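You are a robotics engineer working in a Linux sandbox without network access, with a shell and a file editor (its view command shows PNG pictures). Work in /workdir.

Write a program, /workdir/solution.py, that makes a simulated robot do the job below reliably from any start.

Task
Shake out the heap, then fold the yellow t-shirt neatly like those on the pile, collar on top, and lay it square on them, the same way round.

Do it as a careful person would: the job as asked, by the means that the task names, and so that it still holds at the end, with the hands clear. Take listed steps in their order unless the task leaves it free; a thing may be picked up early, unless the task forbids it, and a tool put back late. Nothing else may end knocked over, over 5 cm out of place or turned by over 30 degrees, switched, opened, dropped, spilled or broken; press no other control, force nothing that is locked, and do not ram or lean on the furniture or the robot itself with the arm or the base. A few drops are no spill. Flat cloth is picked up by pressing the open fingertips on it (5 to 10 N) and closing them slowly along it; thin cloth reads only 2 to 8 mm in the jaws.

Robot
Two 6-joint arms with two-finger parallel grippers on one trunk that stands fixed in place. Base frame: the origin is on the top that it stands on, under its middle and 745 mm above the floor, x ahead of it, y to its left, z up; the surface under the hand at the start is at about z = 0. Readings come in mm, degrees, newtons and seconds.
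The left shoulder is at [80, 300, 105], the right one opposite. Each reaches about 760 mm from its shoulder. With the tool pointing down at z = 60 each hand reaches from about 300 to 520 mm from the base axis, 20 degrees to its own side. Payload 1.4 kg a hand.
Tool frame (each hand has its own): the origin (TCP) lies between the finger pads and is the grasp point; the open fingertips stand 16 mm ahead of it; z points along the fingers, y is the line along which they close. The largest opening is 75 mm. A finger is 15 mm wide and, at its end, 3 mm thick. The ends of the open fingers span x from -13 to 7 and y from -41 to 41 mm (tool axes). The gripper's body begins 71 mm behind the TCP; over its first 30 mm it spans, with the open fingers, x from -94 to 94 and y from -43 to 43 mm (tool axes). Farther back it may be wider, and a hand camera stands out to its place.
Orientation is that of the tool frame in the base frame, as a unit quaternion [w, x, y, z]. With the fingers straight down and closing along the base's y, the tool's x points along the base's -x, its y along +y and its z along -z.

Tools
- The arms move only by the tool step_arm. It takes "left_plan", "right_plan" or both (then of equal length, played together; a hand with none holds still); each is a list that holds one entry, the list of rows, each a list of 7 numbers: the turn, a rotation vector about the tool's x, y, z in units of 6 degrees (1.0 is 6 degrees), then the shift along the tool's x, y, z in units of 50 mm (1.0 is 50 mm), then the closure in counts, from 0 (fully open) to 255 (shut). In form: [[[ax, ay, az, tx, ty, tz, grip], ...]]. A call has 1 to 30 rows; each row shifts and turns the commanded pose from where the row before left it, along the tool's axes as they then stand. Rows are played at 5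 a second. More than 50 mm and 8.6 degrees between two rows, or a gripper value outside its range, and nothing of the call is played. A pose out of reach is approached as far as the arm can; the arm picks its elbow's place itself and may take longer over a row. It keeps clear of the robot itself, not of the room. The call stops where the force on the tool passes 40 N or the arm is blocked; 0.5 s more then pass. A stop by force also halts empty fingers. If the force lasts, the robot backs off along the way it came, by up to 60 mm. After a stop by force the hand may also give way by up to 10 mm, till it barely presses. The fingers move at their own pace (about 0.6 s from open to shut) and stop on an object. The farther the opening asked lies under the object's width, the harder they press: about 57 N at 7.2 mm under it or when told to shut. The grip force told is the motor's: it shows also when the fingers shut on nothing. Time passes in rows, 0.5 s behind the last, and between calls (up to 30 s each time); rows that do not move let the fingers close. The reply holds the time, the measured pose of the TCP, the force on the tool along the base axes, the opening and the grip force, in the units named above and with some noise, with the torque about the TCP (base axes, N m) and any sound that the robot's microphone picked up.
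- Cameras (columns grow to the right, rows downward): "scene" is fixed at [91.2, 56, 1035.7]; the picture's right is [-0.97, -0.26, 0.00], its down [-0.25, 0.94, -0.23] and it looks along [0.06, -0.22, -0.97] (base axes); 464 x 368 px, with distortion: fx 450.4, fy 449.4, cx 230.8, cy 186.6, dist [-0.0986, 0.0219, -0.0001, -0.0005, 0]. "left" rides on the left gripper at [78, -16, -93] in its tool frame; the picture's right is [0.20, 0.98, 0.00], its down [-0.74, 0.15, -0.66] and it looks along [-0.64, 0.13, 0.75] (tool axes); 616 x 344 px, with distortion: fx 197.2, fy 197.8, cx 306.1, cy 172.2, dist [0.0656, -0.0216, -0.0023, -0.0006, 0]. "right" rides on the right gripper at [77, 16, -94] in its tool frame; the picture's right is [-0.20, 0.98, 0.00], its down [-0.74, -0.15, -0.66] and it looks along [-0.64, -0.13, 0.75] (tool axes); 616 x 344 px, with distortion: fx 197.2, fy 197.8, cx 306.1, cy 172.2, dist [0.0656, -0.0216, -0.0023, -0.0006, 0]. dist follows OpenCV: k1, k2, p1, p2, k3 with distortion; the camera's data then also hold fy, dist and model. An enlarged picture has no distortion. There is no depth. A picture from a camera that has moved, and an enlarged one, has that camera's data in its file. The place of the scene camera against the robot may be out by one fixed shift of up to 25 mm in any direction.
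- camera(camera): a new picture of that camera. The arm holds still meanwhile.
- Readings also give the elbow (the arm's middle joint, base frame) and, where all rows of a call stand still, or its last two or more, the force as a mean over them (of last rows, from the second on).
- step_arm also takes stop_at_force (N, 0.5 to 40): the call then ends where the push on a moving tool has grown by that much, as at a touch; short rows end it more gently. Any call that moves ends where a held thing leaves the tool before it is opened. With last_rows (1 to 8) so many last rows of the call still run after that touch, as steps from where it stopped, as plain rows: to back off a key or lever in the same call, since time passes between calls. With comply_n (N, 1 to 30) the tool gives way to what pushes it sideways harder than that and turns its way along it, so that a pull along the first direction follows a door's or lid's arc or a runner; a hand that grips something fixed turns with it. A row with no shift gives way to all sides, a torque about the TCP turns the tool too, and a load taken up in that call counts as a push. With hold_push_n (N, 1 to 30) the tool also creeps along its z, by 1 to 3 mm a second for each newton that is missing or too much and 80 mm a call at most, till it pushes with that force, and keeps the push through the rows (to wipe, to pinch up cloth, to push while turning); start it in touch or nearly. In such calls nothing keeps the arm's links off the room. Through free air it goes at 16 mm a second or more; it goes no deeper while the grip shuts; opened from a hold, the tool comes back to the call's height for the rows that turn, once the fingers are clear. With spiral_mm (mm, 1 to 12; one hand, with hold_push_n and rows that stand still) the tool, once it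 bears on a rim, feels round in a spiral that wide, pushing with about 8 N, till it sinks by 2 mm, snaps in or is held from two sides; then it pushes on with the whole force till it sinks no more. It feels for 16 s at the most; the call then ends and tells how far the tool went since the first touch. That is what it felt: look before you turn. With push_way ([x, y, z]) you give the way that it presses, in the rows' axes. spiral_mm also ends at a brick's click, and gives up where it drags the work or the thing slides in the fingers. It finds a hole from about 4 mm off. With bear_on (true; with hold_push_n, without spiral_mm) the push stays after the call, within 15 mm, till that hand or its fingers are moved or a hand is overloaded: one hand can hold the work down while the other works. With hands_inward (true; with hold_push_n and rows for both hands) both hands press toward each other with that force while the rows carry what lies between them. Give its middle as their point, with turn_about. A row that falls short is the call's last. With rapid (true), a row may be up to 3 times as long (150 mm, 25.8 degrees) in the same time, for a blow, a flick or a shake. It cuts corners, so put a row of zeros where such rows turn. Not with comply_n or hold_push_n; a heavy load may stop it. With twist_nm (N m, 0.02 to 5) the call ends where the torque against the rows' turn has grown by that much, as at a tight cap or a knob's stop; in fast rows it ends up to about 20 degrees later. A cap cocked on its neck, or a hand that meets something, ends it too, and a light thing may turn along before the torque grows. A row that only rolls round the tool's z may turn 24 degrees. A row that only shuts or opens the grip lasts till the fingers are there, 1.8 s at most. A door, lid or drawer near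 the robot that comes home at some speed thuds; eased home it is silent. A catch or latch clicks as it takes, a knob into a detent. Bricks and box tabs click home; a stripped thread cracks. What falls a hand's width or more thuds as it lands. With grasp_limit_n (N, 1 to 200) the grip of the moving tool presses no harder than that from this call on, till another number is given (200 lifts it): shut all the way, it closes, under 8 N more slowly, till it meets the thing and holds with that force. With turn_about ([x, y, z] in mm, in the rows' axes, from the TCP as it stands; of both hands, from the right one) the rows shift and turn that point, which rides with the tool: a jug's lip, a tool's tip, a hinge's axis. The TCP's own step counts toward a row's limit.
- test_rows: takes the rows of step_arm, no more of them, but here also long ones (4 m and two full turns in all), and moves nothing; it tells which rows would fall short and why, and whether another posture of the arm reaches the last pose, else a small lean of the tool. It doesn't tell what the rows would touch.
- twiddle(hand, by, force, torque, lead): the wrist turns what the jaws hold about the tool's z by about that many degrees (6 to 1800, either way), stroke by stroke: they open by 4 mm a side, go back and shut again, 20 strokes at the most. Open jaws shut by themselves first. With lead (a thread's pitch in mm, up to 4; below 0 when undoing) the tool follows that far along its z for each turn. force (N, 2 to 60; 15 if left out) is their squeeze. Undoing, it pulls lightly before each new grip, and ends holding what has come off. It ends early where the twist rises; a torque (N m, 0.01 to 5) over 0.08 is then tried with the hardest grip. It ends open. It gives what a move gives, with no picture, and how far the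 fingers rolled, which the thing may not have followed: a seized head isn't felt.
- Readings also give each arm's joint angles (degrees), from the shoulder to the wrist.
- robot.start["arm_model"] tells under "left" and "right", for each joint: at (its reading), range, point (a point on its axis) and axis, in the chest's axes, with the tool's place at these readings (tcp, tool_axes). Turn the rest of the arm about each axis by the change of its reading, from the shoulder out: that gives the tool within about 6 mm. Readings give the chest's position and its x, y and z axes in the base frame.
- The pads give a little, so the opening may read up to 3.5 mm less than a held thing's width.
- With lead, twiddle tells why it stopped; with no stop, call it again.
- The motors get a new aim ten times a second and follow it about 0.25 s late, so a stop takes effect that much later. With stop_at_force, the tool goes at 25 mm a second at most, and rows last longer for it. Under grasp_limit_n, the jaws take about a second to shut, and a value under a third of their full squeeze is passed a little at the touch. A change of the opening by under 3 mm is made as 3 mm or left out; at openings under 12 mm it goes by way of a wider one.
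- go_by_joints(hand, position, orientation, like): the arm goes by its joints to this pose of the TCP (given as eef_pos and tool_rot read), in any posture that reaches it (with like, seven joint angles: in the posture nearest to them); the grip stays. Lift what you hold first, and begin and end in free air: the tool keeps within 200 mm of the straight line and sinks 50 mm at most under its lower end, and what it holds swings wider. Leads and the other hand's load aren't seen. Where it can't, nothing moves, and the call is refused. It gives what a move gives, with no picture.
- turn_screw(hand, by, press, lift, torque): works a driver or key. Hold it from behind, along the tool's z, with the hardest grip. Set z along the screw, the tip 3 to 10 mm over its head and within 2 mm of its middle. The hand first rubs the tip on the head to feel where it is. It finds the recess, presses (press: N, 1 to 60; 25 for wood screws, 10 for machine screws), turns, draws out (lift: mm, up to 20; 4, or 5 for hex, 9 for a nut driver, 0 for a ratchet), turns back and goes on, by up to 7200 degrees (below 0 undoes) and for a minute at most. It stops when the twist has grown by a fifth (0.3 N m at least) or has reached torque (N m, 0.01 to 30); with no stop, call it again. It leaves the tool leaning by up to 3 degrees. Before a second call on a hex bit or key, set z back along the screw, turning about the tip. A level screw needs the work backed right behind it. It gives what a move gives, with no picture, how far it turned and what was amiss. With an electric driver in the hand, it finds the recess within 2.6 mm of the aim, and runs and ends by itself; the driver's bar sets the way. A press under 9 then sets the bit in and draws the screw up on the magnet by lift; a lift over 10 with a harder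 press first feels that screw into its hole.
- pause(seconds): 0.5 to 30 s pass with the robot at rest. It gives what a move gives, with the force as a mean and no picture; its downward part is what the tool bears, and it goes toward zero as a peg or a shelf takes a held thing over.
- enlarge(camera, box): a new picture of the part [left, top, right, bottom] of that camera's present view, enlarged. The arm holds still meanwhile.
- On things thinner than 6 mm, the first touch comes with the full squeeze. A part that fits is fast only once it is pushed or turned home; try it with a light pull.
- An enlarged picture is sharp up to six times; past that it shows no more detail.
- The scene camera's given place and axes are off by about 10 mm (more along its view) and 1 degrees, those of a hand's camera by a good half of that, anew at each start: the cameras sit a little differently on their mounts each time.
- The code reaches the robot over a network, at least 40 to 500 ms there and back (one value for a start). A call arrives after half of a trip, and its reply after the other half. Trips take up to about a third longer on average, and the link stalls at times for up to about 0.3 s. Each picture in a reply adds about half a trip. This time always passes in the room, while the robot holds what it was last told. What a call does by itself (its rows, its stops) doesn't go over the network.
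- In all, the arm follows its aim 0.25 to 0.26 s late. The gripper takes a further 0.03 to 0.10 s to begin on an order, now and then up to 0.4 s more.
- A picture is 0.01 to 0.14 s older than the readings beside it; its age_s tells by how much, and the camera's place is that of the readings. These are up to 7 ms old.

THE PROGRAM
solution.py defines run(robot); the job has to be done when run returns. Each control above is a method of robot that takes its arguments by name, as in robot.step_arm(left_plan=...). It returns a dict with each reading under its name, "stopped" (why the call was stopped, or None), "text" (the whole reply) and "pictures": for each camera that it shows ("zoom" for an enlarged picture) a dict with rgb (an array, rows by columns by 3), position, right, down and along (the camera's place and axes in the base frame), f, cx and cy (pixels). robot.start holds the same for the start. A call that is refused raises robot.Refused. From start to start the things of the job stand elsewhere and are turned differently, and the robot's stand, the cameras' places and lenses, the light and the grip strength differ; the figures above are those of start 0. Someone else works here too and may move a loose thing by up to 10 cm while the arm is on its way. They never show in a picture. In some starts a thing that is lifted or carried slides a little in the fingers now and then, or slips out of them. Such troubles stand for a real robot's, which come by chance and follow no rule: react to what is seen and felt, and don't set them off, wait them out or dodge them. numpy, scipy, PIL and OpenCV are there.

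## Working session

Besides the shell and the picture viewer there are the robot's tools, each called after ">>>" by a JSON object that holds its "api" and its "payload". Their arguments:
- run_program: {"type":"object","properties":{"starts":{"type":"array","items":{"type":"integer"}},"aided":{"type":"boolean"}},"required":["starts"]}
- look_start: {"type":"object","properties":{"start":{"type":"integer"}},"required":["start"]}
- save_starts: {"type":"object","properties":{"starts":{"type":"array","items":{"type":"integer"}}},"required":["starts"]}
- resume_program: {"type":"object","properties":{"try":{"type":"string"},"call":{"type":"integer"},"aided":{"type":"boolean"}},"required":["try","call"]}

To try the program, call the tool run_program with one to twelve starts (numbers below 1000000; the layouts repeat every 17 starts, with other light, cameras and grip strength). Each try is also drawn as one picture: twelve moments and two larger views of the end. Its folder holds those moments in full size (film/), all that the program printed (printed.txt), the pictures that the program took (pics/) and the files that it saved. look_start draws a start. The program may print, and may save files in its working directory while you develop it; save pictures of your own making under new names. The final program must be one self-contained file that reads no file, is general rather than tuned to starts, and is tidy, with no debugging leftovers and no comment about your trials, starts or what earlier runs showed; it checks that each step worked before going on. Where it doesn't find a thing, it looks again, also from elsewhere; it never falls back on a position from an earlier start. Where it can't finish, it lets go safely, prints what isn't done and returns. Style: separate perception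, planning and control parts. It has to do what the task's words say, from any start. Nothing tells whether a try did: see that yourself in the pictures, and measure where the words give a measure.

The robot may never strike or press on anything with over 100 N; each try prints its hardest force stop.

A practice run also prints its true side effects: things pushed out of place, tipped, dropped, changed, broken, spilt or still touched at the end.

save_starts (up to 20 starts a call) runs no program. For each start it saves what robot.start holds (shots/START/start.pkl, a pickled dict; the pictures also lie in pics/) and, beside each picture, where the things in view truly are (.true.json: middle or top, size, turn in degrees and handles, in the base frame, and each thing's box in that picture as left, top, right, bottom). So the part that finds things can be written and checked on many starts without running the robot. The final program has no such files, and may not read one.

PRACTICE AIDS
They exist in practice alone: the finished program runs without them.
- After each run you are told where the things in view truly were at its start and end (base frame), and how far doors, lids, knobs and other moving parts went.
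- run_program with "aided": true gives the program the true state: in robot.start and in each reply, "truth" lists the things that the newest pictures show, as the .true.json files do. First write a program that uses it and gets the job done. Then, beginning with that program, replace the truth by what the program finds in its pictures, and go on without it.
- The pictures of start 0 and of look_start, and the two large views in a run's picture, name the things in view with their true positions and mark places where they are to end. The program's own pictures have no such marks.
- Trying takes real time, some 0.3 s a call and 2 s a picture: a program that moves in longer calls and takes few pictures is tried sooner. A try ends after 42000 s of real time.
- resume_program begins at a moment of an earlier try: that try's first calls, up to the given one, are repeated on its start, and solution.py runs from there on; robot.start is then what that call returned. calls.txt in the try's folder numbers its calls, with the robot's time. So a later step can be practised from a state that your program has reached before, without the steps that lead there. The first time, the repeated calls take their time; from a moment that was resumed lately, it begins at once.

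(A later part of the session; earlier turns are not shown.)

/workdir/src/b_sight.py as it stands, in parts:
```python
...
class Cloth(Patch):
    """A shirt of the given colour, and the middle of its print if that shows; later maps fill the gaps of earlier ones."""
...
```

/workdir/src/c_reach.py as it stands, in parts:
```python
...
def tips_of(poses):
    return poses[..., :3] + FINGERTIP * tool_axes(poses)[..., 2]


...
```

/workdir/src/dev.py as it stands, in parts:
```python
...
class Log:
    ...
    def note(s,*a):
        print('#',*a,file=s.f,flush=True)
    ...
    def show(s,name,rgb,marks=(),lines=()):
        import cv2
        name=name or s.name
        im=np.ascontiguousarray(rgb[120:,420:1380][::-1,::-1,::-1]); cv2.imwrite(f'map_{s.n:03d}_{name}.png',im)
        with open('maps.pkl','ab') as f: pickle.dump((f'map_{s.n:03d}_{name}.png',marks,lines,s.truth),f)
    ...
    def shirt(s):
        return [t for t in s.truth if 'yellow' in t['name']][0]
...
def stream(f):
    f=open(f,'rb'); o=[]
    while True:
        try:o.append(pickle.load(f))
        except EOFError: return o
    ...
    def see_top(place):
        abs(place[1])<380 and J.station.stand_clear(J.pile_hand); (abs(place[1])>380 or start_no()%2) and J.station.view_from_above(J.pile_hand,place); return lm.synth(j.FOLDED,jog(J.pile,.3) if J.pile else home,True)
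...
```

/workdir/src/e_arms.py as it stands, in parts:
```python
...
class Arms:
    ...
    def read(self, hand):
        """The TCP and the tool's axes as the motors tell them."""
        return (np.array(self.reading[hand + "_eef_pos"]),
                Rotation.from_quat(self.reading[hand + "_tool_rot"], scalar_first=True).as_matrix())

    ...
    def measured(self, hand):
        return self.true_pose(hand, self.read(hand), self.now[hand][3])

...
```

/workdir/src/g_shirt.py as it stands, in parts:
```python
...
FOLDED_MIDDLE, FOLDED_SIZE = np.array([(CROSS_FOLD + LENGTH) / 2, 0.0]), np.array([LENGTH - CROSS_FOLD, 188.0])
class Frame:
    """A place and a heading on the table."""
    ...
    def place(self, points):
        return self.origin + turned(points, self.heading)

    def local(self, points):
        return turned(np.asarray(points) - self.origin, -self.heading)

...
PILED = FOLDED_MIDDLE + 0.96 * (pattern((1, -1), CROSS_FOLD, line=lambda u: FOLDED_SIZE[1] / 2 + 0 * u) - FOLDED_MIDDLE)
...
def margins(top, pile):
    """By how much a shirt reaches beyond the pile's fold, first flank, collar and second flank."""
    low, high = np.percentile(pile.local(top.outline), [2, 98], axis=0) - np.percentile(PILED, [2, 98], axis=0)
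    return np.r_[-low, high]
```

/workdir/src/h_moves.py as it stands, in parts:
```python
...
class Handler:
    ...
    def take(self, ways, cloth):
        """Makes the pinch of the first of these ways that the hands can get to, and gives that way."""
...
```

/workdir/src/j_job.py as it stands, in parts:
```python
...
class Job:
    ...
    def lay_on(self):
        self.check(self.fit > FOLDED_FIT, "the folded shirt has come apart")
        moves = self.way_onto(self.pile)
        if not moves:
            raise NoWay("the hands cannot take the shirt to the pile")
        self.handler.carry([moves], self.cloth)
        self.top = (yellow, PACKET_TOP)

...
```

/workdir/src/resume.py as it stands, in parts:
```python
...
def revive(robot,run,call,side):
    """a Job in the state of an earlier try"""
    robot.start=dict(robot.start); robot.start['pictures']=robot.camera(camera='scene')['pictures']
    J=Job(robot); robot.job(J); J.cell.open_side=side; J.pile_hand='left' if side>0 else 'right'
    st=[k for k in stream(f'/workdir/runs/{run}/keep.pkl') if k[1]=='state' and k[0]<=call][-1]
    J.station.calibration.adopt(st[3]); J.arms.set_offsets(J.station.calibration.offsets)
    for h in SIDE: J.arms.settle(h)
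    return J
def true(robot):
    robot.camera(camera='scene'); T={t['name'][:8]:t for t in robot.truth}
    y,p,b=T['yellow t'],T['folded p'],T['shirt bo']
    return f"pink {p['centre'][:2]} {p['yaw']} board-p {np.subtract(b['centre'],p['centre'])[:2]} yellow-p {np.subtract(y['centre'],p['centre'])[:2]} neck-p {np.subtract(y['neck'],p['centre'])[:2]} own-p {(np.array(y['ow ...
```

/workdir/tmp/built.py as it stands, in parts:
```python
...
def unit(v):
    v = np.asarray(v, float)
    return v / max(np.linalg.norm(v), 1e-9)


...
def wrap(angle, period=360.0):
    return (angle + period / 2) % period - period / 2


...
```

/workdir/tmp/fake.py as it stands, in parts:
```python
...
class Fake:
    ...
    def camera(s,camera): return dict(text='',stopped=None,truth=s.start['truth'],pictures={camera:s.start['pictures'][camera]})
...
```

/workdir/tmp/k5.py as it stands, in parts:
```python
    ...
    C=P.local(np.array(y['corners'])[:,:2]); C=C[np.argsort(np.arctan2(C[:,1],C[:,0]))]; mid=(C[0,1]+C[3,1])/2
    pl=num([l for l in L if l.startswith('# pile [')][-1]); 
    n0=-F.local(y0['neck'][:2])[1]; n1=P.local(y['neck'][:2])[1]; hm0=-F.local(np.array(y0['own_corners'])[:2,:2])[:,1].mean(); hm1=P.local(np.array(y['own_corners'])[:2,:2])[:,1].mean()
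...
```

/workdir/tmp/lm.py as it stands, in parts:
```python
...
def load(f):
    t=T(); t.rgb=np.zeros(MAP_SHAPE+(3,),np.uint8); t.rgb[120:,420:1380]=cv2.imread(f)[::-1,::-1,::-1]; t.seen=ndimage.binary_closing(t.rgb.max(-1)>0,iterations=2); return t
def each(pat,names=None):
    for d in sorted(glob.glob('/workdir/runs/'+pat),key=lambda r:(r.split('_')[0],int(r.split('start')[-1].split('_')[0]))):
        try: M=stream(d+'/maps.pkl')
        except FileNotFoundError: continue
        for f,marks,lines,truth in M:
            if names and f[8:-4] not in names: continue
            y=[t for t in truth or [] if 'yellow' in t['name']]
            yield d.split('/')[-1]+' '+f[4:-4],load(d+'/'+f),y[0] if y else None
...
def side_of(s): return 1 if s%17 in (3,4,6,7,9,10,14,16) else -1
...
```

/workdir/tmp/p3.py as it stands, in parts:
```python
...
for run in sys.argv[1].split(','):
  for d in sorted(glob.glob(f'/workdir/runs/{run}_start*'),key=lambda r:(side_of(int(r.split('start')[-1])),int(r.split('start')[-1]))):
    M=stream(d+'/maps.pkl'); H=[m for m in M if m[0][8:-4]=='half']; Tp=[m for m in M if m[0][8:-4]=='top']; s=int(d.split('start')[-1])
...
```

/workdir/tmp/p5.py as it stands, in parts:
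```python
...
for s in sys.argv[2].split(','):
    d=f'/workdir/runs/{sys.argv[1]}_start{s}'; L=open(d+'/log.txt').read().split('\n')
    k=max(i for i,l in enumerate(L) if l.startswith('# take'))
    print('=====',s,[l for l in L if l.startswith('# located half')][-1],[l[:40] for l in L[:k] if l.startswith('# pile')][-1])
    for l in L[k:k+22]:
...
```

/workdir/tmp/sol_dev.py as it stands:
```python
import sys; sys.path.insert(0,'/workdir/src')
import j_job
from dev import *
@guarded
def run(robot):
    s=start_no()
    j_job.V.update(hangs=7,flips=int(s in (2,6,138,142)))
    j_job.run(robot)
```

```bash
cd /workdir; sed -n 1,340p src/c_reach.py
```

```text
from g_shirt import *
# =============================================================================
# Planning: the arms' reach and paths
# =============================================================================
# A pose is (x, y, z, spin, lean_x, lean_y): the tool points down, is spun about the
# vertical, and is then leant so that the fingers point towards (lean_x, lean_y).

UPPER_ARM, FOREARM, FOREARM_OFFSET, WRIST_LINK = 264.0, 245.0, 60.0, 74.0
TOOL_LENGTH, TOOL_OFFSET, FINGERTIP, OPEN, EMPTY_GAP = 166.3, 44.0, 16.0, 75.0, 0.4
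SHOULDER_HEIGHT, SHOULDER_OFFSET = 105.0, 20.0
JOINT_LIMITS = np.array([[-140.0, -60.0, 0.0, -85.5, -78.0, -115.0], [140.0, 115.0, 170.0, 85.5, 78.0, 115.0]])
UP = np.array([0.0, 0.0, 1.0, 0.0, 0.0, 0.0])
LEAN_STEP = 6.0
LEANS = np.stack(np.meshgrid(*[np.arange(-120.0, 121.0, LEAN_STEP)] * 2, indexing="ij"), -1)


def foot(hand):
    return np.array([60.0, 300.0 * SIDE[hand]])


def pose(xy, z, spin, tilt=0.0):
    """A pose whose fingers close along a level line, tilted about that line."""
    return np.array([xy[0], xy[1], z, spin, *(tilt * direction(spin))])


def tool_axes(poses):
    poses = np.asarray(poses, float)
    flat = poses.reshape(-1, 6)
    spin = np.radians(flat[:, 3])
    down = np.zeros((len(flat), 3, 3))
    down[:, 0, 0], down[:, 1, 0] = -np.cos(spin), -np.sin(spin)
    down[:, 0, 1], down[:, 1, 1] = -np.sin(spin), np.cos(spin)
    down[:, 2, 2] = -1.0
    lean = Rotation.from_rotvec(np.c_[flat[:, 5], -flat[:, 4], np.zeros(len(flat))], degrees=True)
    return (lean.as_matrix() @ down).reshape(poses.shape[:-1] + (3, 3))


def on_tips(poses):
    """The poses moved back so that the fingertips, not the TCP, are at their points."""
    poses = np.array(poses, float)
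    axes = tool_axes(poses)
    poses[..., :3] -= FINGERTIP * axes[..., 2]
    poses[..., 2] += 5.5 * abs(axes[..., 2, 0])
    return poses


def tips_of(poses):
    return poses[..., :3] + FINGERTIP * tool_axes(poses)[..., 2]


def stroked(poses, shift, cant):
    """The poses with their fingertips shifted along the line of closing, and canted farther that way."""
    line, poses = direction(poses[..., 3] + 90).T, poses.copy()
    poses[..., :2] += (shift - FINGERTIP * np.radians(cant)) * line
    poses[..., 4:] += cant * line
    return poses


def obliquity(skew):
    """How much longer a stroke has to be that is turned by that angle."""
    return 1 / np.maximum(abs(np.cos(np.radians(skew))), 0.75)


def pose_from_axes(position, axes, near_spin):
    lean = unit(axes[:2, 2]) * np.degrees(np.arccos(np.clip(-axes[2, 2], -1, 1)))
    down = Rotation.from_rotvec([-lean[1], lean[0], 0.0], degrees=True).as_matrix() @ axes
    return np.array([*position, near_spin + wrap(bearing(-down[:2, 0]) - near_spin), *lean])


def dot(a, b):
    return np.einsum("...i,...i", a, b)


def arm_plane(swing):
    """The level directions along and across the arm, and a function for the directions in its plane."""
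    out = np.stack([np.cos(swing), np.sin(swing), np.zeros_like(swing)], -1)
    across = np.stack([-out[..., 1], out[..., 0], out[..., 2]], -1)
    return out, across, lambda angle: np.sin(angle)[..., None] * out + np.cos(angle)[..., None] * UP[:3]


def joint_angles(hand, tcp, axes):
    """Inverse kinematics: the six joint angles in radians, and the room left to full stretch and to the arm's axis."""
    x, y, z = axes[..., 0], axes[..., 1], axes[..., 2]
    rel = tcp - TOOL_OFFSET * x - TOOL_LENGTH * z - [*foot(hand), SHOULDER_HEIGHT]
    swing = np.arctan2(rel[..., 1], rel[..., 0])
    out, across, ray = arm_plane(swing)
    pitch = np.arctan2(-z[..., 2], dot(z, out))
    radius = np.hypot(rel[..., 0], rel[..., 1])
    r, h = radius - SHOULDER_OFFSET - WRIST_LINK * np.cos(pitch), rel[..., 2] + WRIST_LINK * np.sin(pitch)
    span, fore = np.hypot(r, h), np.hypot(FOREARM, FOREARM_OFFSET)
    bend = np.arccos(np.clip((span**2 - UPPER_ARM**2 - fore**2) / (2 * UPPER_ARM * fore), -1, 1))
    shoulder = np.arctan2(r, h) - np.arctan2(fore * np.sin(bend), UPPER_ARM + fore * np.cos(bend))
    elbow = bend + np.arctan2(FOREARM_OFFSET, FOREARM)
    back = ray(pitch)
    angles = [swing, shoulder, elbow, pitch - shoulder - elbow + np.pi / 2, np.arcsin(np.clip(dot(z, across), -1, 1)),
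              np.arctan2(dot(y, back), -dot(x, back))]
    return np.stack(angles, -1), np.minimum((UPPER_ARM + fore - 5 - span) / 2, (radius - 70) / 4)


def linkage(hand, angles):
    """Forward kinematics: the TCP, the tool's axes, and the centres of balls that cover the arm."""
    swing, shoulder, elbow, nod, yaw, roll = np.moveaxis(angles, -1, 0)
    out, across, ray = arm_plane(swing)
    base = np.array([*foot(hand), SHOULDER_HEIGHT])
    joint = base + SHOULDER_OFFSET * out + UPPER_ARM * ray(shoulder)
    along, ahead, back = ray(shoulder + elbow), ray(shoulder + elbow + nod), ray(shoulder + elbow + nod - np.pi / 2)
    bar = joint + FOREARM_OFFSET * ray(shoulder + elbow - np.pi / 2)
    wrist = bar + FOREARM * along + WRIST_LINK * ahead
    yaw, roll = yaw[..., None], roll[..., None]
    z, aside = np.cos(yaw) * ahead + np.sin(yaw) * across, np.cos(yaw) * across - np.sin(yaw) * ahead
    x, y = np.sin(roll) * aside - np.cos(roll) * back, np.cos(roll) * aside + np.sin(roll) * back
    tcp = wrist + TOOL_OFFSET * x + TOOL_LENGTH * z
    balls = [joint, bar + 54 * along, bar + 140 * along, bar + FOREARM * along, wrist + 65 * back, wrist,
             tcp - TOOL_OFFSET * x - 100 * z, tcp + 78 * x - 16 * SIDE[hand] * y - 93 * z, tcp - 20 * x - 45 * z,
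             (base + joint) / 2]
    return tcp, np.stack([x, y, z], -1), np.stack(balls, -2)


def offset_tool(hand, tcp, axes, offsets):
    """Where the tool is when each joint is turned on by its offset."""
    angles = joint_angles(hand, tcp, axes)[0]
    moved, turned_axes, _ = linkage(hand, angles + offsets)
    return tcp + moved - linkage(hand, angles)[0], turned_axes


BALL_RADII = np.array([57.0, 50.0, 42.0, 48.0, 44.0, 40.0, 58.0, 30.0, 38.0, 48.0])
ARM_GAP = 22.0
HAND_BALLS, HAND_RADII, CAMERA_BALL = slice(6, 9), np.array([60.0, 30.0, 55.0]), 7


def resample(path, ticks):
    return np.stack([np.interp(ticks, np.arange(len(path)), column) for column in path.T], 1)


class Cell:
    """The space that the arms keep to: off the wall ahead, the mast, and the wall and shelf at the sides."""
    FRONT, BACK, FLANK = 630.0, -170.0, 425.0
    EAVES, HEADROOM = 188.0, np.array([400.0, 377.0, 370.0, 364.0, 356.0, 356.0, 340.0, 372.0, 360.0, 400.0])

    def __init__(self):
        self.open_side, self.pile = 0.0, None
        self.offsets = {hand: np.zeros(6) for hand in SIDE}

    def clearance(self, hand, balls):
        x, y, z = balls[..., 0], balls[..., 1], balls[..., 2]
        aside = np.where(y * self.open_side > 0, 0.0, abs(y)) + BALL_RADII
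        room = np.minimum.reduce([
            self.FRONT - x - BALL_RADII, x - BALL_RADII - self.BACK, self.FLANK - aside,
            np.maximum(self.EAVES - aside, self.HEADROOM - z), np.hypot(x, y) - BALL_RADII - 35.0, z - BALL_RADII + 8.0])
        if self.pile:
            beside = np.maximum(abs(self.pile.local(balls[..., :2]) - FOLDED_MIDDLE) - FOLDED_SIZE / 2, 0)
            room = np.minimum(room, np.hypot(np.linalg.norm(beside, axis=-1), np.maximum(z - PILE_TOP, 0)) - BALL_RADII + 4.0)
        grip = balls[..., HAND_BALLS, :]
        x, y, z = grip[..., 0], grip[..., 1], grip[..., 2]
        base = np.array([*foot(hand), 105.0])
        upper = balls[..., :1, :] - base
        share = np.clip(((grip - base) * upper).sum(-1) / (upper**2).sum(-1), 0, 1)
        beyond_plate = np.maximum(abs(np.stack([x, abs(y), z], -1) - [60.0, 300.0, 0.0]) - [36.0, 100.0, 20.0], 0)
        own = np.minimum.reduce([
            np.linalg.norm(grip - base - share[..., None] * upper, axis=-1) - 72.0,
            np.hypot(np.hypot(x - 60.0, abs(y) - 300.0), np.maximum(z - 105.0, 0)) - 76.0,
            np.linalg.norm(beyond_plate, axis=-1) - 38.0,
            np.hypot(np.maximum(np.hypot(x, y) - 55.0, 0), np.maximum(z - 30.0, 0)) - 35.0]) - HAND_RADII
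        return np.minimum(room.min(-1), own.min(-1))

    def strain(self, hand, poses, other=None):
        """0 where a pose is comfortable, 1 at the edge of what is allowed, and more beyond it."""
        angles, room = joint_angles(hand, poses[..., :3], tool_axes(poses))
        motors = np.degrees(angles - self.offsets[hand])
        room = np.minimum(room, np.minimum(motors - JOINT_LIMITS[0], JOINT_LIMITS[1] - motors).min(-1))
        balls = linkage(hand, angles)[2]
        gap = self.clearance(hand, balls)
        if other is not None:
            centres, radii = other
            square = ((balls**2).sum(-1)[..., None] + (centres**2).sum(-1)[..., None, :]
                      - 2 * balls @ np.swapaxes(centres, -1, -2))
            between = np.sqrt(np.maximum(square, 0)) - BALL_RADII[:, None] - radii
            gap = np.minimum(gap, between.min((-1, -2)) - ARM_GAP)
        return np.maximum(np.maximum(1 - room / 5.0, 1 - gap / 10.0), 0.0)

    @staticmethod
    def obstacle(hand, poses):
        return linkage(hand, joint_angles(hand, poses[..., :3], tool_axes(poses))[0])[2], BALL_RADII

    def choices(self, hand, tip, spin, slack=(0, 0), cants=(0.0,), lean=(0.0, 0.0), stroke=(0.0, 0.0)):
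        """Poses with the fingertips at a point that can also make a stroke along the line of closing.

        Gives pairs of poses, before and after that, and their costs, cheapest first. A cant raises one of the fingers.
        """
        heading = bearing(tip[:2] - foot(hand))
        spins, tilt, cant = np.reshape(np.meshgrid(spin + np.arange(min(slack), max(slack) + 1, 9), range(-52, 45, 8), cants), (3, -1))
        leans = tilt * direction(spins) + cant * direction(spins + 90)
        poses = on_tips(np.c_[np.tile(tip, (len(spins), 1)), spins, leans.T])
        pairs = np.stack([poses, stroked(poses, stroke[0] * obliquity(spins - spin)[:, None], stroke[1]) - 4 * UP], 1)
        strain = self.strain(hand, pairs).max(1)
        cost = (4 * strain**2 + 1.5 * np.minimum(self.strain(hand, pairs[:, 1] + 70 * UP), 1) + ((spins - spin) / 27)**2
                + ((poses[:, 4:] - lean)**2).sum(1) / 40**2 + ((spins - heading) / 110)**2)
        order = [k for k in np.argsort(cost) if strain[k] < 0.85 and abs(spins[k] - heading) < 160]
        return pairs[order], cost[order]

    def gaps(self, lefts, rights):
        """The gap between the arms for each pose of the left hand with each pose of the right one."""
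        others = self.obstacle("right", rights)[0].reshape(-1, 3)
        return np.array([(cdist(balls, others).reshape(len(balls), len(rights), -1) - BALL_RADII[:, None, None] - BALL_RADII)
                         .min((0, 2)) for balls in self.obstacle("left", lefts)[0]])

    def matches(self, choices, now):
        """Ways to pick one pose for each hand with the arms clear of each other, as (cost, poses), cheapest first."""
        both = {hand: choices.get(hand, (np.tile(now[hand], (1, 2, 1)), np.zeros(1))) for hand in SIDE}
        (lefts, left_cost), (rights, right_cost) = both.values()
        if not len(lefts) or not len(rights):
            return []
        gap = np.minimum(*(self.gaps(lefts[:, k], rights[:, k]) for k in (0, 1)))
        cost = np.where(gap > ARM_GAP + 3, left_cost[:, None] + right_cost + np.maximum(2.5 - gap / 20, 0), np.inf)
        best = zip(*np.unravel_index(np.argsort(cost, axis=None)[:40], cost.shape))
        return [(cost[i, j], {hand: both[hand][0][k, 0] for hand, k in zip(SIDE, (i, j)) if hand in choices})
                for i, j in best if np.isfinite(cost[i, j])]

    def lean_path(self, hand, path, firm, other):
        """Leans the tool along a path as little as is needed; `firm` marks poses to be kept as they are."""
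        if self.strain(hand, path, other).max() < 0.7:
            return path
        shape = LEANS.shape[:2]
        effort = (LEANS**2).sum(-1) / 900.0
        steps = [(i, j) for i in (-1, 0, 1) for j in (-1, 0, 1)]
        pinned = np.flatnonzero(firm)
        total, trace = np.zeros(shape), []
        for k, p in enumerate(path):
            trial = np.broadcast_to(p, shape + (6,)).copy()
            trial[..., 4:] += LEANS
            usable = abs(LEANS).max(-1) <= LEAN_STEP * abs(pinned - k).min()
            usable &= (np.linalg.norm(trial[..., 4:], axis=-1) < 112) & (trial[..., 4:] @ unit(p[:2] - foot(hand)) > -45)
            usable |= effort == 0
            strain = self.strain(hand, trial[usable], (other[0][k], other[1]))
            cost = np.full(shape, 1e9)
            cost[usable] = effort[usable] + 10 * strain**2 + 300 * np.maximum(strain - 0.8, 0)
            padded = np.pad(total, 1, constant_values=1e12)
            options = np.stack([padded[1 + i:1 + i + shape[0], 1 + j:1 + j + shape[1]] + 1.0 * (i * i + j * j)
                                for i, j in steps])
            trace.append(options.argmin(0))
            total = cost + options.min(0)
        node, leans = np.unravel_index(total.argmin(), shape), []
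        for came in trace[::-1]:
            leans.append(LEANS[node])
            node = tuple(np.add(node, steps[came[node]]))
        rough, smooth = path.copy(), path.copy()
        rough[:, 4:] += leans[::-1]
        smooth[:, 4:] += ndimage.gaussian_filter1d(np.array(leans[::-1]), 1.2, axis=0, mode="nearest")
        fine = (self.strain(hand, smooth, other) < np.maximum(self.strain(hand, rough, other), 0.8)) & ~firm
        return np.where(fine[:, None], smooth, rough)

    def worst_strain(self, now, paths):
        """The highest strain on the paths, not counting a strain that they start with and ease."""
        worst = 0.0
        for hand, path in paths.items():
            strain = self.strain(hand, path, self.obstacle(OTHER[hand], paths.get(OTHER[hand], now[OTHER[hand]])))
            eased = np.flatnonzero(strain <= 0.9)
            worst = max(worst, strain[eased[0] if len(eased) else -1:].max(), 2 * (strain.max() - max(strain[0], 0.5)))
        return worst

    def plan(self, now, keys, firm_keys=(), step=16.0):
        """Fine paths through each moving hand's key poses, where the keys lie on them, and their worst strain."""
        keys = {hand: np.vstack([now[hand], *way]) for hand, way in keys.items()}
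        counts = np.ceil(np.maximum(spacing(keys, step, step / 2), 1e-3))
        marks = np.r_[0, np.cumsum(counts)].astype(int)
        ticks = np.arange(marks[-1] + 1)
        firm = np.isin(ticks, [0, *marks[1:][list(firm_keys)]])
        paths = {hand: np.tile(now[hand], (len(ticks), 1)) for hand in SIDE}
        for hand, way in keys.items():
            paths[hand] = resample(way, np.interp(ticks, marks, np.arange(len(marks))))
        order = sorted(keys, key=lambda hand: SIDE[hand] * self.open_side)
        for hand in order:
            other = paths[OTHER[hand]]
            first_of_two = len(order) == 2 and hand == order[0]
            obstacle = (other[:, None, :3], np.array([55.0])) if first_of_two else self.obstacle(OTHER[hand], other)
            paths[hand] = self.lean_path(hand, paths[hand], firm, obstacle)
        if len(order) == 2 and self.worst_strain(now, paths) > 1.0:
            for hand in order:
                paths[hand] = self.lean_path(hand, paths[hand], firm, self.obstacle(OTHER[hand], paths[OTHER[hand]]))
        paths = {hand: paths[hand] for hand in keys}
        return paths, marks, self.worst_strain(now, paths)

    def caution(self, now, paths):
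        """For each step of the paths, 0 where the arms are far apart, rising to 1 where they pass closely."""
        left, right = (self.obstacle(hand, paths.get(hand, now[hand][None]))[0] for hand in SIDE)
        gap = (np.linalg.norm(left[:, :, None] - right[:, None], axis=-1) - BALL_RADII[:, None] - BALL_RADII).min((1, 2))
        return np.interp(np.minimum(gap[1:], gap[:-1]), [ARM_GAP + 10, ARM_GAP + 45], [1, 0])

    def rows(self, now, keys, firm_keys, pace, turn_pace):
        """Clear paths with one pose a row, or None. `pace` is in mm a row: one value, or one for each key."""
        for step in (16.0, 7.0):
            paths, marks, strain = self.plan(now, keys, firm_keys, step)
            if strain <= 1.0:
                break
        else:
            return None
        least = self.caution(now, paths) * spacing(paths, 32.0, 10.0)
        for slowing in (1.0, 0.6, 0.35):
            ticks = [0.0]
            for first, last, speed in zip(marks, marks[1:], np.broadcast_to(pace, len(marks) - 1)):
                part = {hand: path[first:last + 1] for hand, path in paths.items()}
                length = np.r_[0, np.cumsum(np.maximum(spacing(part, speed, turn_pace), least[first:last]) + 1e-9)] / slowing
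                ticks += list(first + np.interp(np.linspace(0, length[-1], max(int(length[-1] + 0.95), 1) + 1)[1:],
                                                length, np.arange(len(length))))
            coarse = {hand: resample(path, ticks) for hand, path in paths.items()}
            between = {hand: resample(path, np.arange(0, len(path) - 0.9, 0.25)) for hand, path in coarse.items()}
            if self.worst_strain(now, between) <= 1.1:
                return coarse
        return paths

    def hop(self, now, targets, height, detour):
        keys = {}
        for hand, target in targets.items():
            first, last = (p + max(height - p[2], 0.0) * UP for p in (now[hand], target))
            middle = (first + last) / 2
            middle[:2] += detour * ([420.0, 130.0 * SIDE[hand]] - middle[:2])
            keys[hand] = [first, middle, last, target]
        fresh = [k for k in range(4) if k == 3 or (detour or k != 1) and any(
            abs(way[k] - (way[3] if k else now[hand])).max() > 1 for hand, way in keys.items())]
        return self.rows(now, {hand: [way[k] for k in fresh] for hand, way in keys.items()}, [-1], 85.0, 20.0)

    def route(self, now, targets, height):
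        """Legs that bring empty hands to their targets, together or one after the other, or None."""
        for level, detour in ((height, 0.0), (0.7 * height, 0.0), (height, 1.0), (0.7 * height, 0.7), (0.0, 0.0), (0.0, 0.7)):
            paths = self.hop(now, targets, level, detour)
            if paths is not None:
                return [paths]
        for hand in targets if len(targets) == 2 else ():
            first = self.route(now, {hand: targets[hand]}, height)
            second = first and self.route({**now, hand: targets[hand]}, {OTHER[hand]: targets[OTHER[hand]]}, height)
            if second:
                return first + second
        return None


def spacing(paths, pace, turn_pace):
    """How many rows each step of these simultaneous paths takes."""
    steps = np.array([np.diff(path, axis=0) for path in paths.values()])
    return np.maximum(np.linalg.norm(steps[..., :3], axis=-1) / pace,
                      np.linalg.norm(steps[..., 3:], axis=-1) / turn_pace).max(0)
```

```bash
cd /workdir/tmp; cat > p6.py <<'E'
# p6.py RUNS : tops in the pile's frame with the T1 pinch skews (+ = sweeping toward the middle), picture-left hand first
from lm import *
import re
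sc=.9; ims=[]
def frame_of(line,shape):
    a,b=shape-shape.mean(0),line-line.mean(0); ang=np.degrees(np.arctan2((a[:,0]*b[:,1]-a[:,1]*b[:,0]).sum(),(a*b).sum())); return Frame(line.mean(0),ang,shape.mean(0))
for run in sys.argv[1].split(','):
  for d in sorted(glob.glob(f'/workdir/runs/{run}_start*'),key=lambda r:(side_of(int(r.split('start')[-1])),int(r.split('start')[-1]))):
    s=int(d.split('start')[-1]); Tp=[m for m in stream(d+'/maps.pkl') if m[0][8:-4]=='top']
    if not Tp or (len(sys.argv)>2 and 'LR'[side_of(s)<0] not in sys.argv[2]): continue
    L=open(d+'/log.txt').read().split('\n'); take=[l for l in L if l.startswith('# take')][-1]
    closed=eval(take[7:take.index('}')+1],dict(array=np.array)); head=float([l for l in L if l.startswith('# located half')][-1].split(']')[1].split()[0])
    sk={h:-SIDE[h]*wrap(p[3]-head-90,180)*(1 if side_of(s)<0 else -1) for h,p in closed.items()}
    order=('left','right') if side_of(s)>0 else ('right','left')
    f,_,lines,_=Tp[-1]; F=frame_of(lines[1],PILED) if len(lines[1])==len(PILED) else None
    if F is None:
        pl=[l for l in L if l.startswith('# pile [')][-1]; F=Frame(np.array(pl[8:pl.index(']')].split(),float),float(pl.split(']')[1].split()[0]),FOLDED_MIDDLE)
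    t=load(d+'/'+f); U,W=np.meshgrid(np.arange(475,170,-1/sc),np.arange(135,-135,-1/sc),indexing='ij')
    P=(F.place(np.stack([U,W],-1))-MAP_ORIGIN).astype(np.float32); im=cv2.remap(t.rgb[...,::-1].copy(),P[...,1],P[...,0],cv2.INTER_CUBIC)
    px=lambda q:(int((135-q[1])*sc),int((475-q[0])*sc)); cv2.rectangle(im,px((438,94.5)),px((209,-94.5)),(0,0,255),1)
    o=F.local(lines[0]); lo,hi=o.min(0),o.max(0)
    cv2.putText(im,f'{run} {s} {"LR"[side_of(s)<0]} {hi[0]-lo[0]:.0f}x{hi[1]-lo[1]:.0f}',(3,13),0,.5,(0,0,0),1)
    cv2.putText(im,'%.0f            %.0f'%tuple(sk[h] for h in order),(30,im.shape[0]-6),0,.6,(200,0,0),2); ims.append(im)
n=7 if len(ims)>12 else 6
while len(ims)%n: ims.append(ims[0]*0)
cv2.imwrite('a.png',np.vstack([np.hstack(ims[i:i+n]) for i in range(0,len(ims),n)]))
E
python p6.py 026,027,028,029
```

```text
(no output)
```

View /workdir/tmp/a.png

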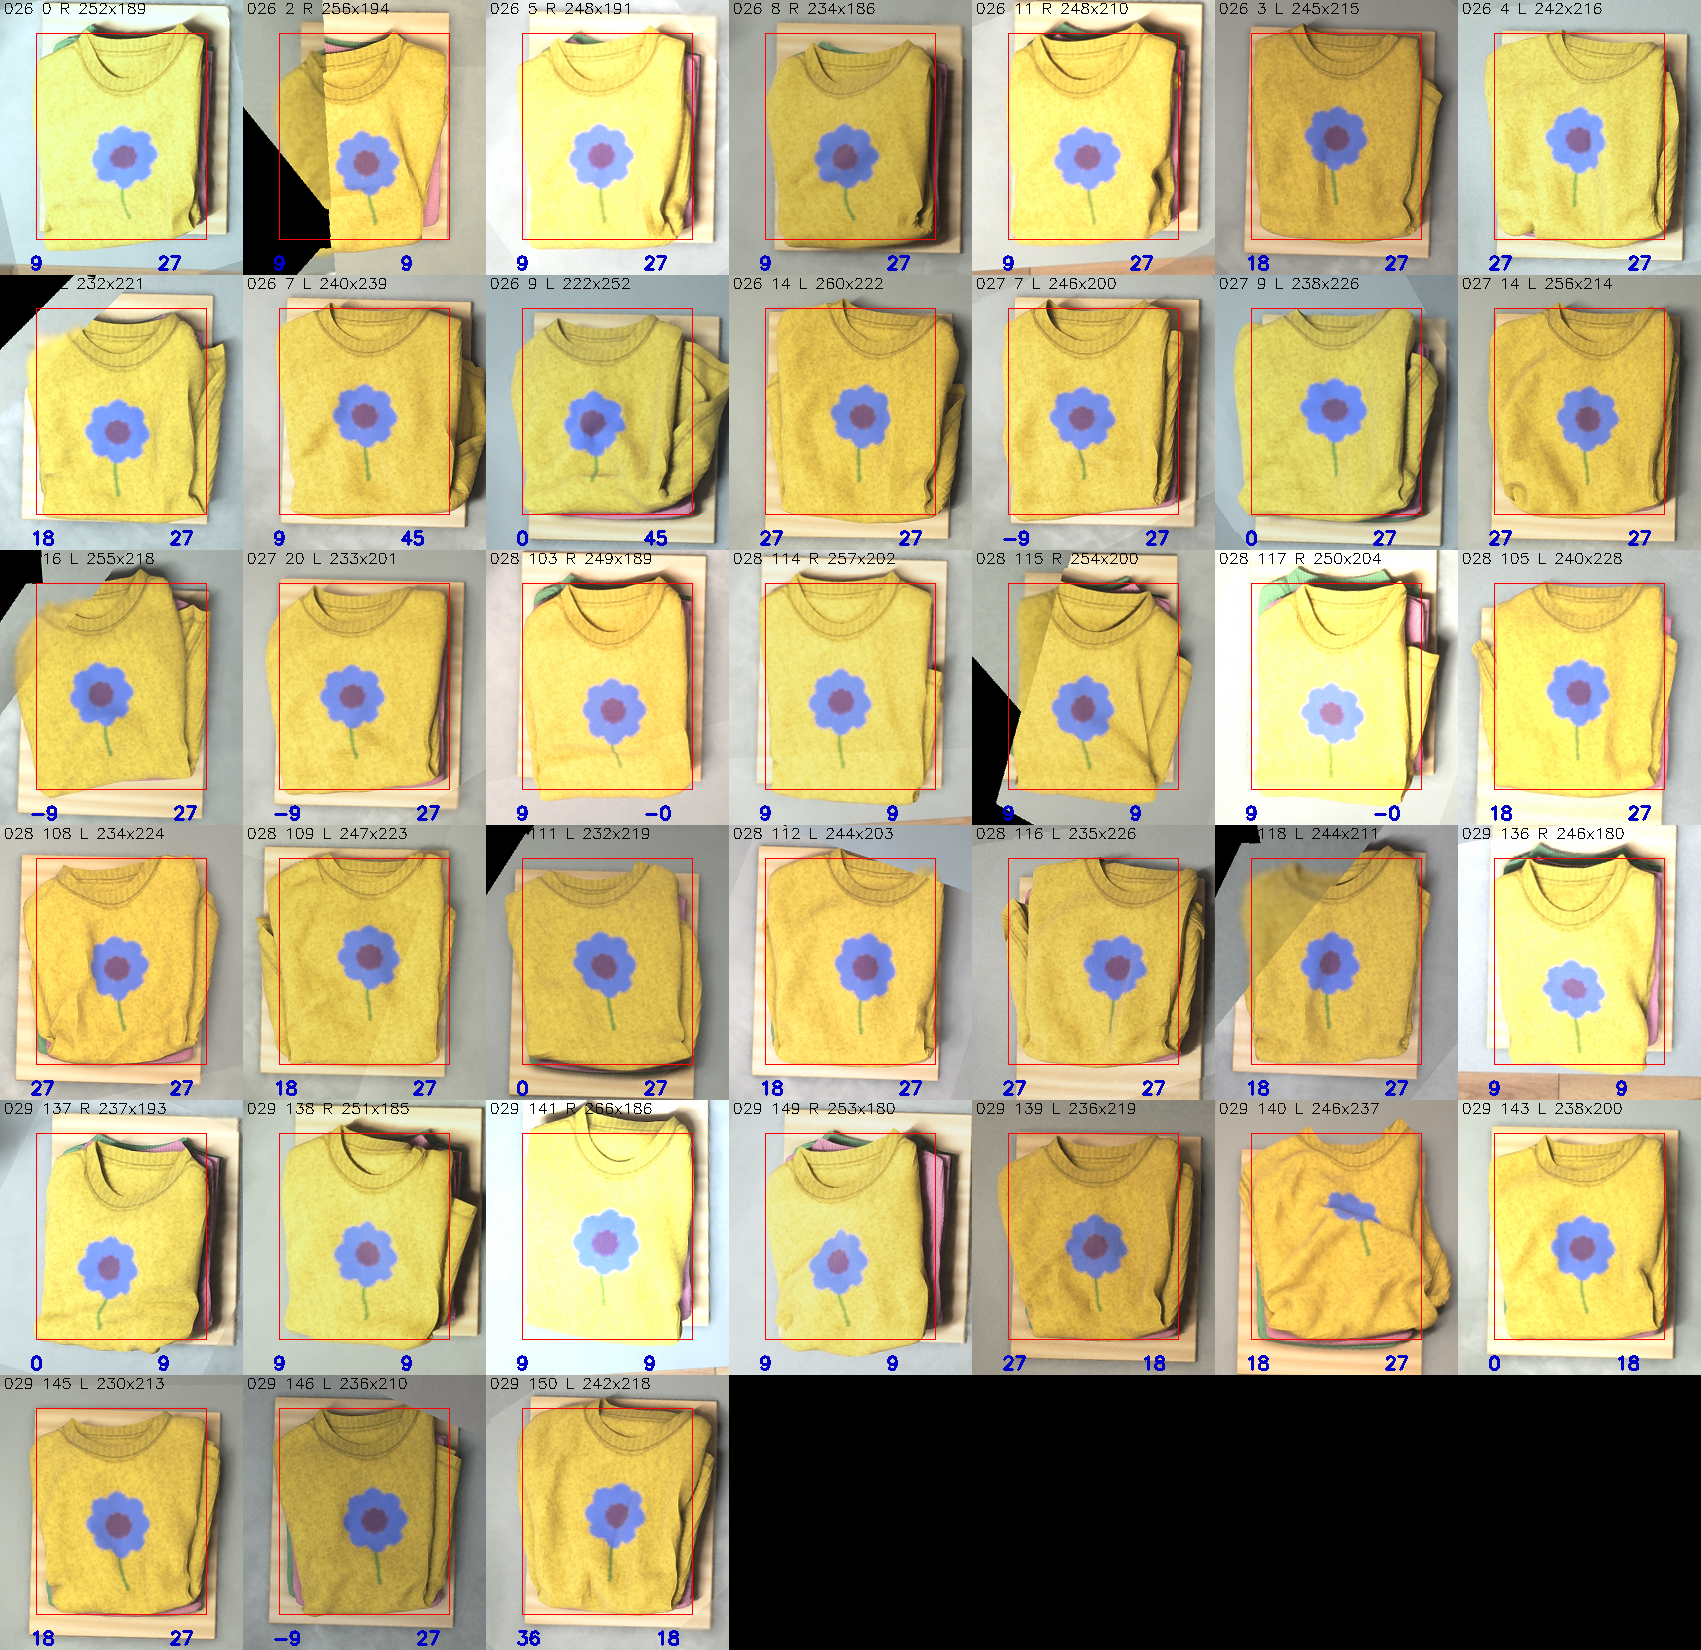

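```bash
cd /workdir; cat src/resume.py tmp/sol_ret.py; echo; grep -n "" runs/029_start145/log.txt | sed -n 344,358p | cut -c1-220; sed -n 280,292p runs/029_start145/calls.txt | cut -c1-200; ls runs/032*
```

```text
import j_job
from j_job import *
from dev import *
def revive(robot,run,call,side):
    """a Job in the state of an earlier try"""
    robot.start=dict(robot.start); robot.start['pictures']=robot.camera(camera='scene')['pictures']
    J=Job(robot); robot.job(J); J.cell.open_side=side; J.pile_hand='left' if side>0 else 'right'
    st=[k for k in stream(f'/workdir/runs/{run}/keep.pkl') if k[1]=='state' and k[0]<=call][-1]
    J.station.calibration.adopt(st[3]); J.arms.set_offsets(J.station.calibration.offsets)
    for h in SIDE: J.arms.settle(h)
    return J
def true(robot):
    robot.camera(camera='scene'); T={t['name'][:8]:t for t in robot.truth}
    y,p,b=T['yellow t'],T['folded p'],T['shirt bo']
    return f"pink {p['centre'][:2]} {p['yaw']} board-p {np.subtract(b['centre'],p['centre'])[:2]} yellow-p {np.subtract(y['centre'],p['centre'])[:2]} neck-p {np.subtract(y['neck'],p['centre'])[:2]} own-p {(np.array(y['own_corners'])-p['centre'])[:,:2].astype(int).tolist()} top {y['top_z']}"
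import sys; sys.path.insert(0,'/workdir/src')
from resume import *
@guarded
def run(robot):
    J=revive(robot,'029_start143',360,1); robot.probing=True; robot.stage='7'
    J.pile=Frame([412.1,142.8],3.3,FOLDED_MIDDLE); J.home=Frame([151.7,676.9],21.6,FOLDED_MIDDLE); J.top=(yellow,PACKET_TOP)
    robot.note('T',true(robot))
    try: J.return_pile()
    finally: robot.note('T',true(robot))

344:283 go_by_joints real=3210 t=369.2 hand=left position=[416.4168395729467, 136.4559470104696, 135.4122960719322] orientation=[0.09358602878565972, -0.3243789806856279, 0.9409347913538567, 0.025722568405137022] like=[2
345:284 step_arm real=3212 t=371.3 left_plan=7 right_plan=7 rapid=True | l [298.9, 475.8, 175.1] F=[0, 0, -2] gap=75.0 | r [441.1, -304.4, 134.7] F=[0, 0, 1] gap=51.0
346:285 camera real=3213 t=None camera=scene TRUE own=[[297, -193, 7], [366, -183, 12], [275, -131, 20], [361, -98, 15]] neck=[321, -211, 2] open=0.26 top=56.0
347:286 enlarge real=3214 t=None camera=scene box=[280, 136, 425, 251] TRUE own=[[297, -193, 7], [366, -183, 12], [275, -131, 20], [361, -98, 15]] neck=[321, -211, 2] open=0.26 top=56.0
348:# pile [422.9 138.7] -2.3 0.98 36397.0 [291.5   1.3] [('t-s', 312.0, -102.0, 56.0), ('pin', 426.0, 141.0, -92.0), ('gre', 435.0, 143.0, -94.0), ('oar', 430.0, 146.0, -93.0)]
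349:287 step_arm real=3224 t=380.3 right_plan=14 left_plan=14 rapid=True | l [221.1, -22.3, 82.1] F=[0, 0, 0] gap=51.0 | r [379.6, 5.2, 86.5] F=[-3, -4, -1] gap=54.0
350:288 camera real=3224 t=None camera=scene TRUE own=[[297, -193, 7], [366, -183, 12], [275, -131, 20], [361, -98, 15]] neck=[321, -211, 2] open=0.26 top=56.0
351:# take {'left': array([227.1, -47.9,  15.7,  21.6,  38.8,  -0.2]), 'right': array([372.4, -35.2,  15.8, 156.6,  -2.1, -14.9])} {'right': array([327.2,  71.8,  81.6, 114.7,  32.6,  10.6]), 'left': array([ 332.6,  221.
352:289 step_arm real=3245 t=382.3 right_plan=4 left_plan=4 rapid=True | l [220.8, -26.3, 22.5] F=[-1, 1, 3] gap=51.0 | r [378.7, 3.5, 26.1] F=[1, 1, 5] gap=54.0
353:290 step_arm real=3267 t=383.1 right_plan=1 left_plan=1 | l [221.6, -25.8, 21.0] F=[-2, -1, 9] gap=51.0 | r [378.5, 3.3, 23.5] F=[-1, 0, 6] gap=54.0
354:291 step_arm real=3290 t=384.0 right_plan=1 | r [378.4, 2.1, 21.2] F=[0, 1, 7] gap=54.0
355:292 step_arm real=3311 t=384.9 right_plan=1 | r [378.9, 3.0, 20.1] F=[0, 1, 7] gap=54.0
356:293 step_arm real=3346 t=385.9 right_plan=2 left_plan=2 | l [223.8, -29.2, 19.5] F=[-5, 3, 14] gap=31.7 | r [375.4, -8.6, 17.5] F=[-2, 2, 8] gap=33.4
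357:# mid right -1.1 3.5 short 4.6 [-1.5  1.6  8.3] 33.4
358:# mid left -0.1 11.7 short 11.8 [-5.   3.  14.1] 31.7
280 365.7 s step_arm
281 366.8 s step_arm
282 368.3 s step_arm
283 369.2 s go_by_joints
284 371.3 s step_arm
285 371.5 s camera
286 372.0 s enlarge
287 380.3 s step_arm
288 380.4 s camera
289 382.3 s step_arm
290 383.1 s step_arm
291 384.0 s step_arm
292 384.9 s step_arm
calls.txt
film
film.png
keep.pkl
log.txt
map_022_back.png
map_033_back.png
map_042_back.png
map_051_back.png
map_060_back.png
maps.pkl
pics
printed.txt
probe_6_home.jpg
probe_7_pushed_left.jpg
recs.pkl
solution.py
```

```bash
cd /workdir; cat > src/t1x.py <<'E'
"""A/B harness for the last carry (development only)"""
from resume import *
sys.path.insert(0,'/workdir/tmp'); import lm,re,i_plans
def restore(robot,run,call):
    s=int(run.split('start')[1]); d=f'/workdir/runs/{run}'; J=revive(robot,run,call,lm.side_of(s)); L=open(d+'/log.txt').read().split('\n')
    h=[l for l in L if l.startswith('# located half')][-1]; pl=[l for l in L if l.startswith('# pile [')][-1]
    num=lambda l:(np.array(l[l.index('[')+1:l.index(']')].split(),float),float(l.split(']')[1].split()[0]))
    J.frame,J.pile=Frame(*num(h)),Frame(*num(pl),FOLDED_MIDDLE); J.fit=1; J.shape=FOLDED
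    J.cloth=Cloth([lm.load(d+'/'+[m for m in stream(d+'/maps.pkl') if m[0][8:-4]=='half'][-1][0])]); return J
def t1(robot,run,call):
    J=restore(robot,run,call); robot.stage,robot.name,robot.probing='5','half',False
    J.lay_on(); top=J.see_top(J.pile.place(FOLDED_MIDDLE)); robot.show('top',top.rgb,[],[top.outline,J.pile.place(PILED)])
    robot.note('margins',margins(top,J.pile),true(robot))
E
cp solution.py tmp/sol_dev.py
cat > solution.py <<'E'
import sys; sys.path.insert(0,'/workdir/src')
from t1x import *
@guarded
def run(robot):
    t1(robot,'029_start145',284)
E
python -c "
import sys; sys.path.insert(0,'/workdir/src')
import t1x"
```

```text
(no output)
```

>>> {"api": "resume_program", "payload": {"try": "029_start145", "call": 284, "aided": true}}

```text
start 145: the program ran to its end; ended at 414 s after 20 calls; force stops 0; side effects: shirt board was pushed out of place; picture: runs/033_start145/film.png
truly, at the start (base frame, mm): yellow t-shirt middle [258.0, 33.0, 28.0], its own corners (two of the hem, then the upper outer ends) [[205.0, 72.0, 2.0], [202.0, -20.0, 2.0], [222.0, -56.0, 1.0], [245.0, 126.0, 1.0]], the middle of its top edge [345.0, -20.0, 2.0], 21% lying open
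truly, at the end (base frame, mm): yellow t-shirt middle [421.0, 141.0, 65.0], its own corners (two of the hem, then the upper outer ends) [[507.0, 197.0, 56.0], [509.0, 77.0, 55.0], [472.0, 190.0, 66.0], [471.0, 109.0, 70.0]], the middle of its top edge [530.0, 143.0, 51.0], 28% lying open; folded pink t-shirt middle [426.0, 141.0, 39.0], turned -92.0 degrees; folded green t-shirt middle [435.0, 143.0, 18.0], turned -94.0 degrees; shirt board middle [430.0, 147.0, 4.0], turned -93.0 degrees
```

```bash
cd /workdir; ls runs | tail -3; cut -c1-240 runs/033_start145/log.txt; cat solution.py
```

```text
031_start143
032_start143
033_start145
1 camera real=1 t=None camera=scene TRUE own=[[297, -193, 7], [366, -183, 12], [275, -131, 20], [361, -98, 15]] neck=[321, -211, 2] open=0.26 top=56.0
2 go_by_joints real=1 t=372.4 hand=left position=[298.6, 475.5, 175.1] orientation=[0.16303660582747376, -0.3570801734994364, 0.9182061604271221, 0.05301190250831969] like=[-36.6, -2.3, 0.0, 95.3, 67.4, 91.0, 5.7]
3 go_by_joints real=2 t=373.3 hand=right position=[441.2, -304.6, 134.7] orientation=[0.5700892259463373, -0.02500391341869901, 0.8211285166700754, -0.011001721904227558] like=[-0.9, -18.1, 0.0, 144.3, -15.8, 88.7, -3.3]
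4 step_arm real=13 t=383.6 right_plan=15 left_plan=15 rapid=True | l [221.0, -23.2, 82.1] F=[0, 1, 0] gap=51.0 | r [383.2, 2.9, 86.5] F=[-2, -1, -1] gap=54.0
5 camera real=14 t=None camera=scene TRUE own=[[297, -193, 7], [366, -183, 12], [275, -131, 20], [361, -98, 15]] neck=[321, -211, 2] open=0.26 top=56.0
# take {'left': array([227.1, -47.8,  15.7,  21.6,  38.8,  -0.2]), 'right': array([372.4, -35.3,  15.8, 156.6,  -2.1, -14.9])} {'right': array([327.1,  71.9,  81.6, 114.7,  32.6,  10.6]), 'left': array([ 332.5,  221.3,   78.1, -101.3,   38.
6 step_arm real=23 t=385.8 right_plan=4 left_plan=4 rapid=True | l [221.6, -26.6, 22.2] F=[1, 0, 1] gap=51.0 | r [384.5, 1.0, 24.3] F=[1, 2, 6] gap=54.0
7 step_arm real=32 t=386.6 right_plan=1 left_plan=1 | l [222.6, -26.0, 20.9] F=[-2, 1, 10] gap=51.0 | r [384.3, 0.4, 22.1] F=[0, 2, 6] gap=54.0
8 step_arm real=41 t=387.5 right_plan=1 | r [384.4, 0.8, 20.6] F=[-1, 0, 6] gap=54.0
9 step_arm real=51 t=388.4 right_plan=1 | r [384.4, 1.0, 19.3] F=[-1, 0, 9] gap=54.0
10 step_arm real=65 t=389.5 right_plan=2 left_plan=2 | l [226.5, -33.0, 19.3] F=[-4, 5, 14] gap=29.0 | r [381.3, -12.4, 17.5] F=[-3, 0, 8] gap=33.2
# mid right -0.6 2.5 short 3.1 [-3.1  0.4  8.4] 33.2
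# mid left -0.7 6.9 short 7.6 [-4.2  4.8 14. ] 29.0
11 step_arm real=158 t=395.8 right_plan=4 left_plan=4 | l [236.7, -48.9, 20.7] F=[-1, 3, 8] gap=6.5 | r [377.9, -25.6, 18.1] F=[0, 3, 14] gap=7.3
# pinched right Scoop 48 lag -2.0 gap 7.3 [ 4.4 -4.1 -0.3]
# pinched left Scoop 48 lag -3.5 gap 6.5 [ 7.5 -0.8  6.6]
# corrected 1.0 {'right': array([0., 0.]), 'left': array([0., 0.])}
12 step_arm real=221 t=401.3 right_plan=24 left_plan=24 rapid=True | l [433.0, 112.0, 265.0] F=[1, -2, 2] gap=6.1 | r [503.9, -12.6, 282.4] F=[-3, -2, -1] gap=6.3
13 step_arm real=266 t=405.1 right_plan=15 left_plan=15 rapid=True | l [331.5, 217.5, 78.2] F=[2, 0, 0] gap=5.2 | r [333.5, 78.8, 89.5] F=[1, 2, 0] gap=6.1
14 step_arm real=281 t=406.4 right_plan=3 left_plan=3 | l [315.5, 212.4, 96.9] F=[0, 0, -1] gap=53.8 | r [313.6, 71.3, 102.5] F=[1, 2, 0] gap=54.2
# opened 48 [6.1, 5.2]
15 step_arm real=283 t=407.6 right_plan=3 left_plan=3 | l [295.4, 207.5, 141.8] F=[-1, 0, -1] gap=53.8 | r [290.0, 60.4, 146.4] F=[0, -1, -2] gap=54.2
16 step_arm real=286 t=412.3 left_plan=20 right_plan=20 rapid=True | l [296.6, 478.3, 171.8] F=[-1, -1, -1] gap=53.8 | r [453.9, -307.3, 133.9] F=[-2, 1, -1] gap=54.2
17 camera real=286 t=None camera=scene TRUE own=[[507, 197, 56], [509, 77, 55], [472, 190, 66], [471, 109, 70]] neck=[530, 143, 51] open=0.28 top=89.0
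18 enlarge real=287 t=None camera=scene box=[278, 104, 423, 219] TRUE own=[[507, 197, 56], [509, 77, 55], [472, 190, 66], [471, 109, 70]] neck=[530, 143, 51] open=0.28 top=89.0
19 enlarge real=288 t=None camera=scene box=[278, 161, 423, 276] TRUE own=[[507, 197, 56], [509, 77, 55], [472, 190, 66], [471, 109, 70]] neck=[530, 143, 51] open=0.28 top=89.0
20 camera real=289 t=None camera=scene TRUE own=[[507, 197, 56], [509, 77, 55], [472, 190, 66], [471, 109, 70]] neck=[530, 143, 51] open=0.28 top=89.0
# margins [ 5.  10.9  2.4  9.8] pink [426.0, 141.0] -92.0 board-p [4. 6.] yellow-p [-5.  0.] neck-p [104.   2.] own-p [[81, 56], [83, -64], [46, 49], [45, -32]] top 89.0
import sys; sys.path.insert(0,'/workdir/src')
from t1x import *
@guarded
def run(robot):
    t1(robot,'029_start145',284)
```

```bash
cd /workdir; cat >> src/t1x.py <<'E'
def watch(J,robot,every):
    """splits long held paths and logs the true corners"""
    play=J.arms.play
    def split(paths,*a,**k):
        n=len(next(iter(paths.values())))
        if n<18 or not all(map(J.arms.holds,paths)): return play(paths,*a,**k)
        for i in range(0,n-1,every):
            play({h:p[i:i+every+1] for h,p in paths.items()},*a,**k)
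            import cv2
            im=robot.camera(camera='scene')['pictures']['scene']['rgb']; cv2.imwrite(f'probe_w_{i:02d}.jpg',im[...,::-1])
            y=robot.shirt(); c=np.array(y['own_corners']+[y['neck']]); t={h:tips_of(J.arms.measured(h)) for h in SIDE}; m=(t['left']+t['right'])/2
            w=unit(t['left']-t['right']); n_=np.cross(w,[0,0,1])
            robot.note('W',i,m.round(),'span',round(np.linalg.norm(t['left']-t['right'])),'(along,out,z)',np.c_[(c-m)@w,(c-m)@n_,c[:,2]].round().astype(int).tolist())
    J.arms.play=split
E
python - <<'E'
import re
s=open('/workdir/src/t1x.py').read()
s=s.replace("def t1(robot,run,call):","def t1(robot,run,call,every=0):").replace("    J.lay_on();","    every and watch(J,robot,every)\n    J.lay_on();")
open('/workdir/src/t1x.py','w').write(s)
E
sed -i "s/284)/284,4)/" solution.py
```

```text
(no output)
```

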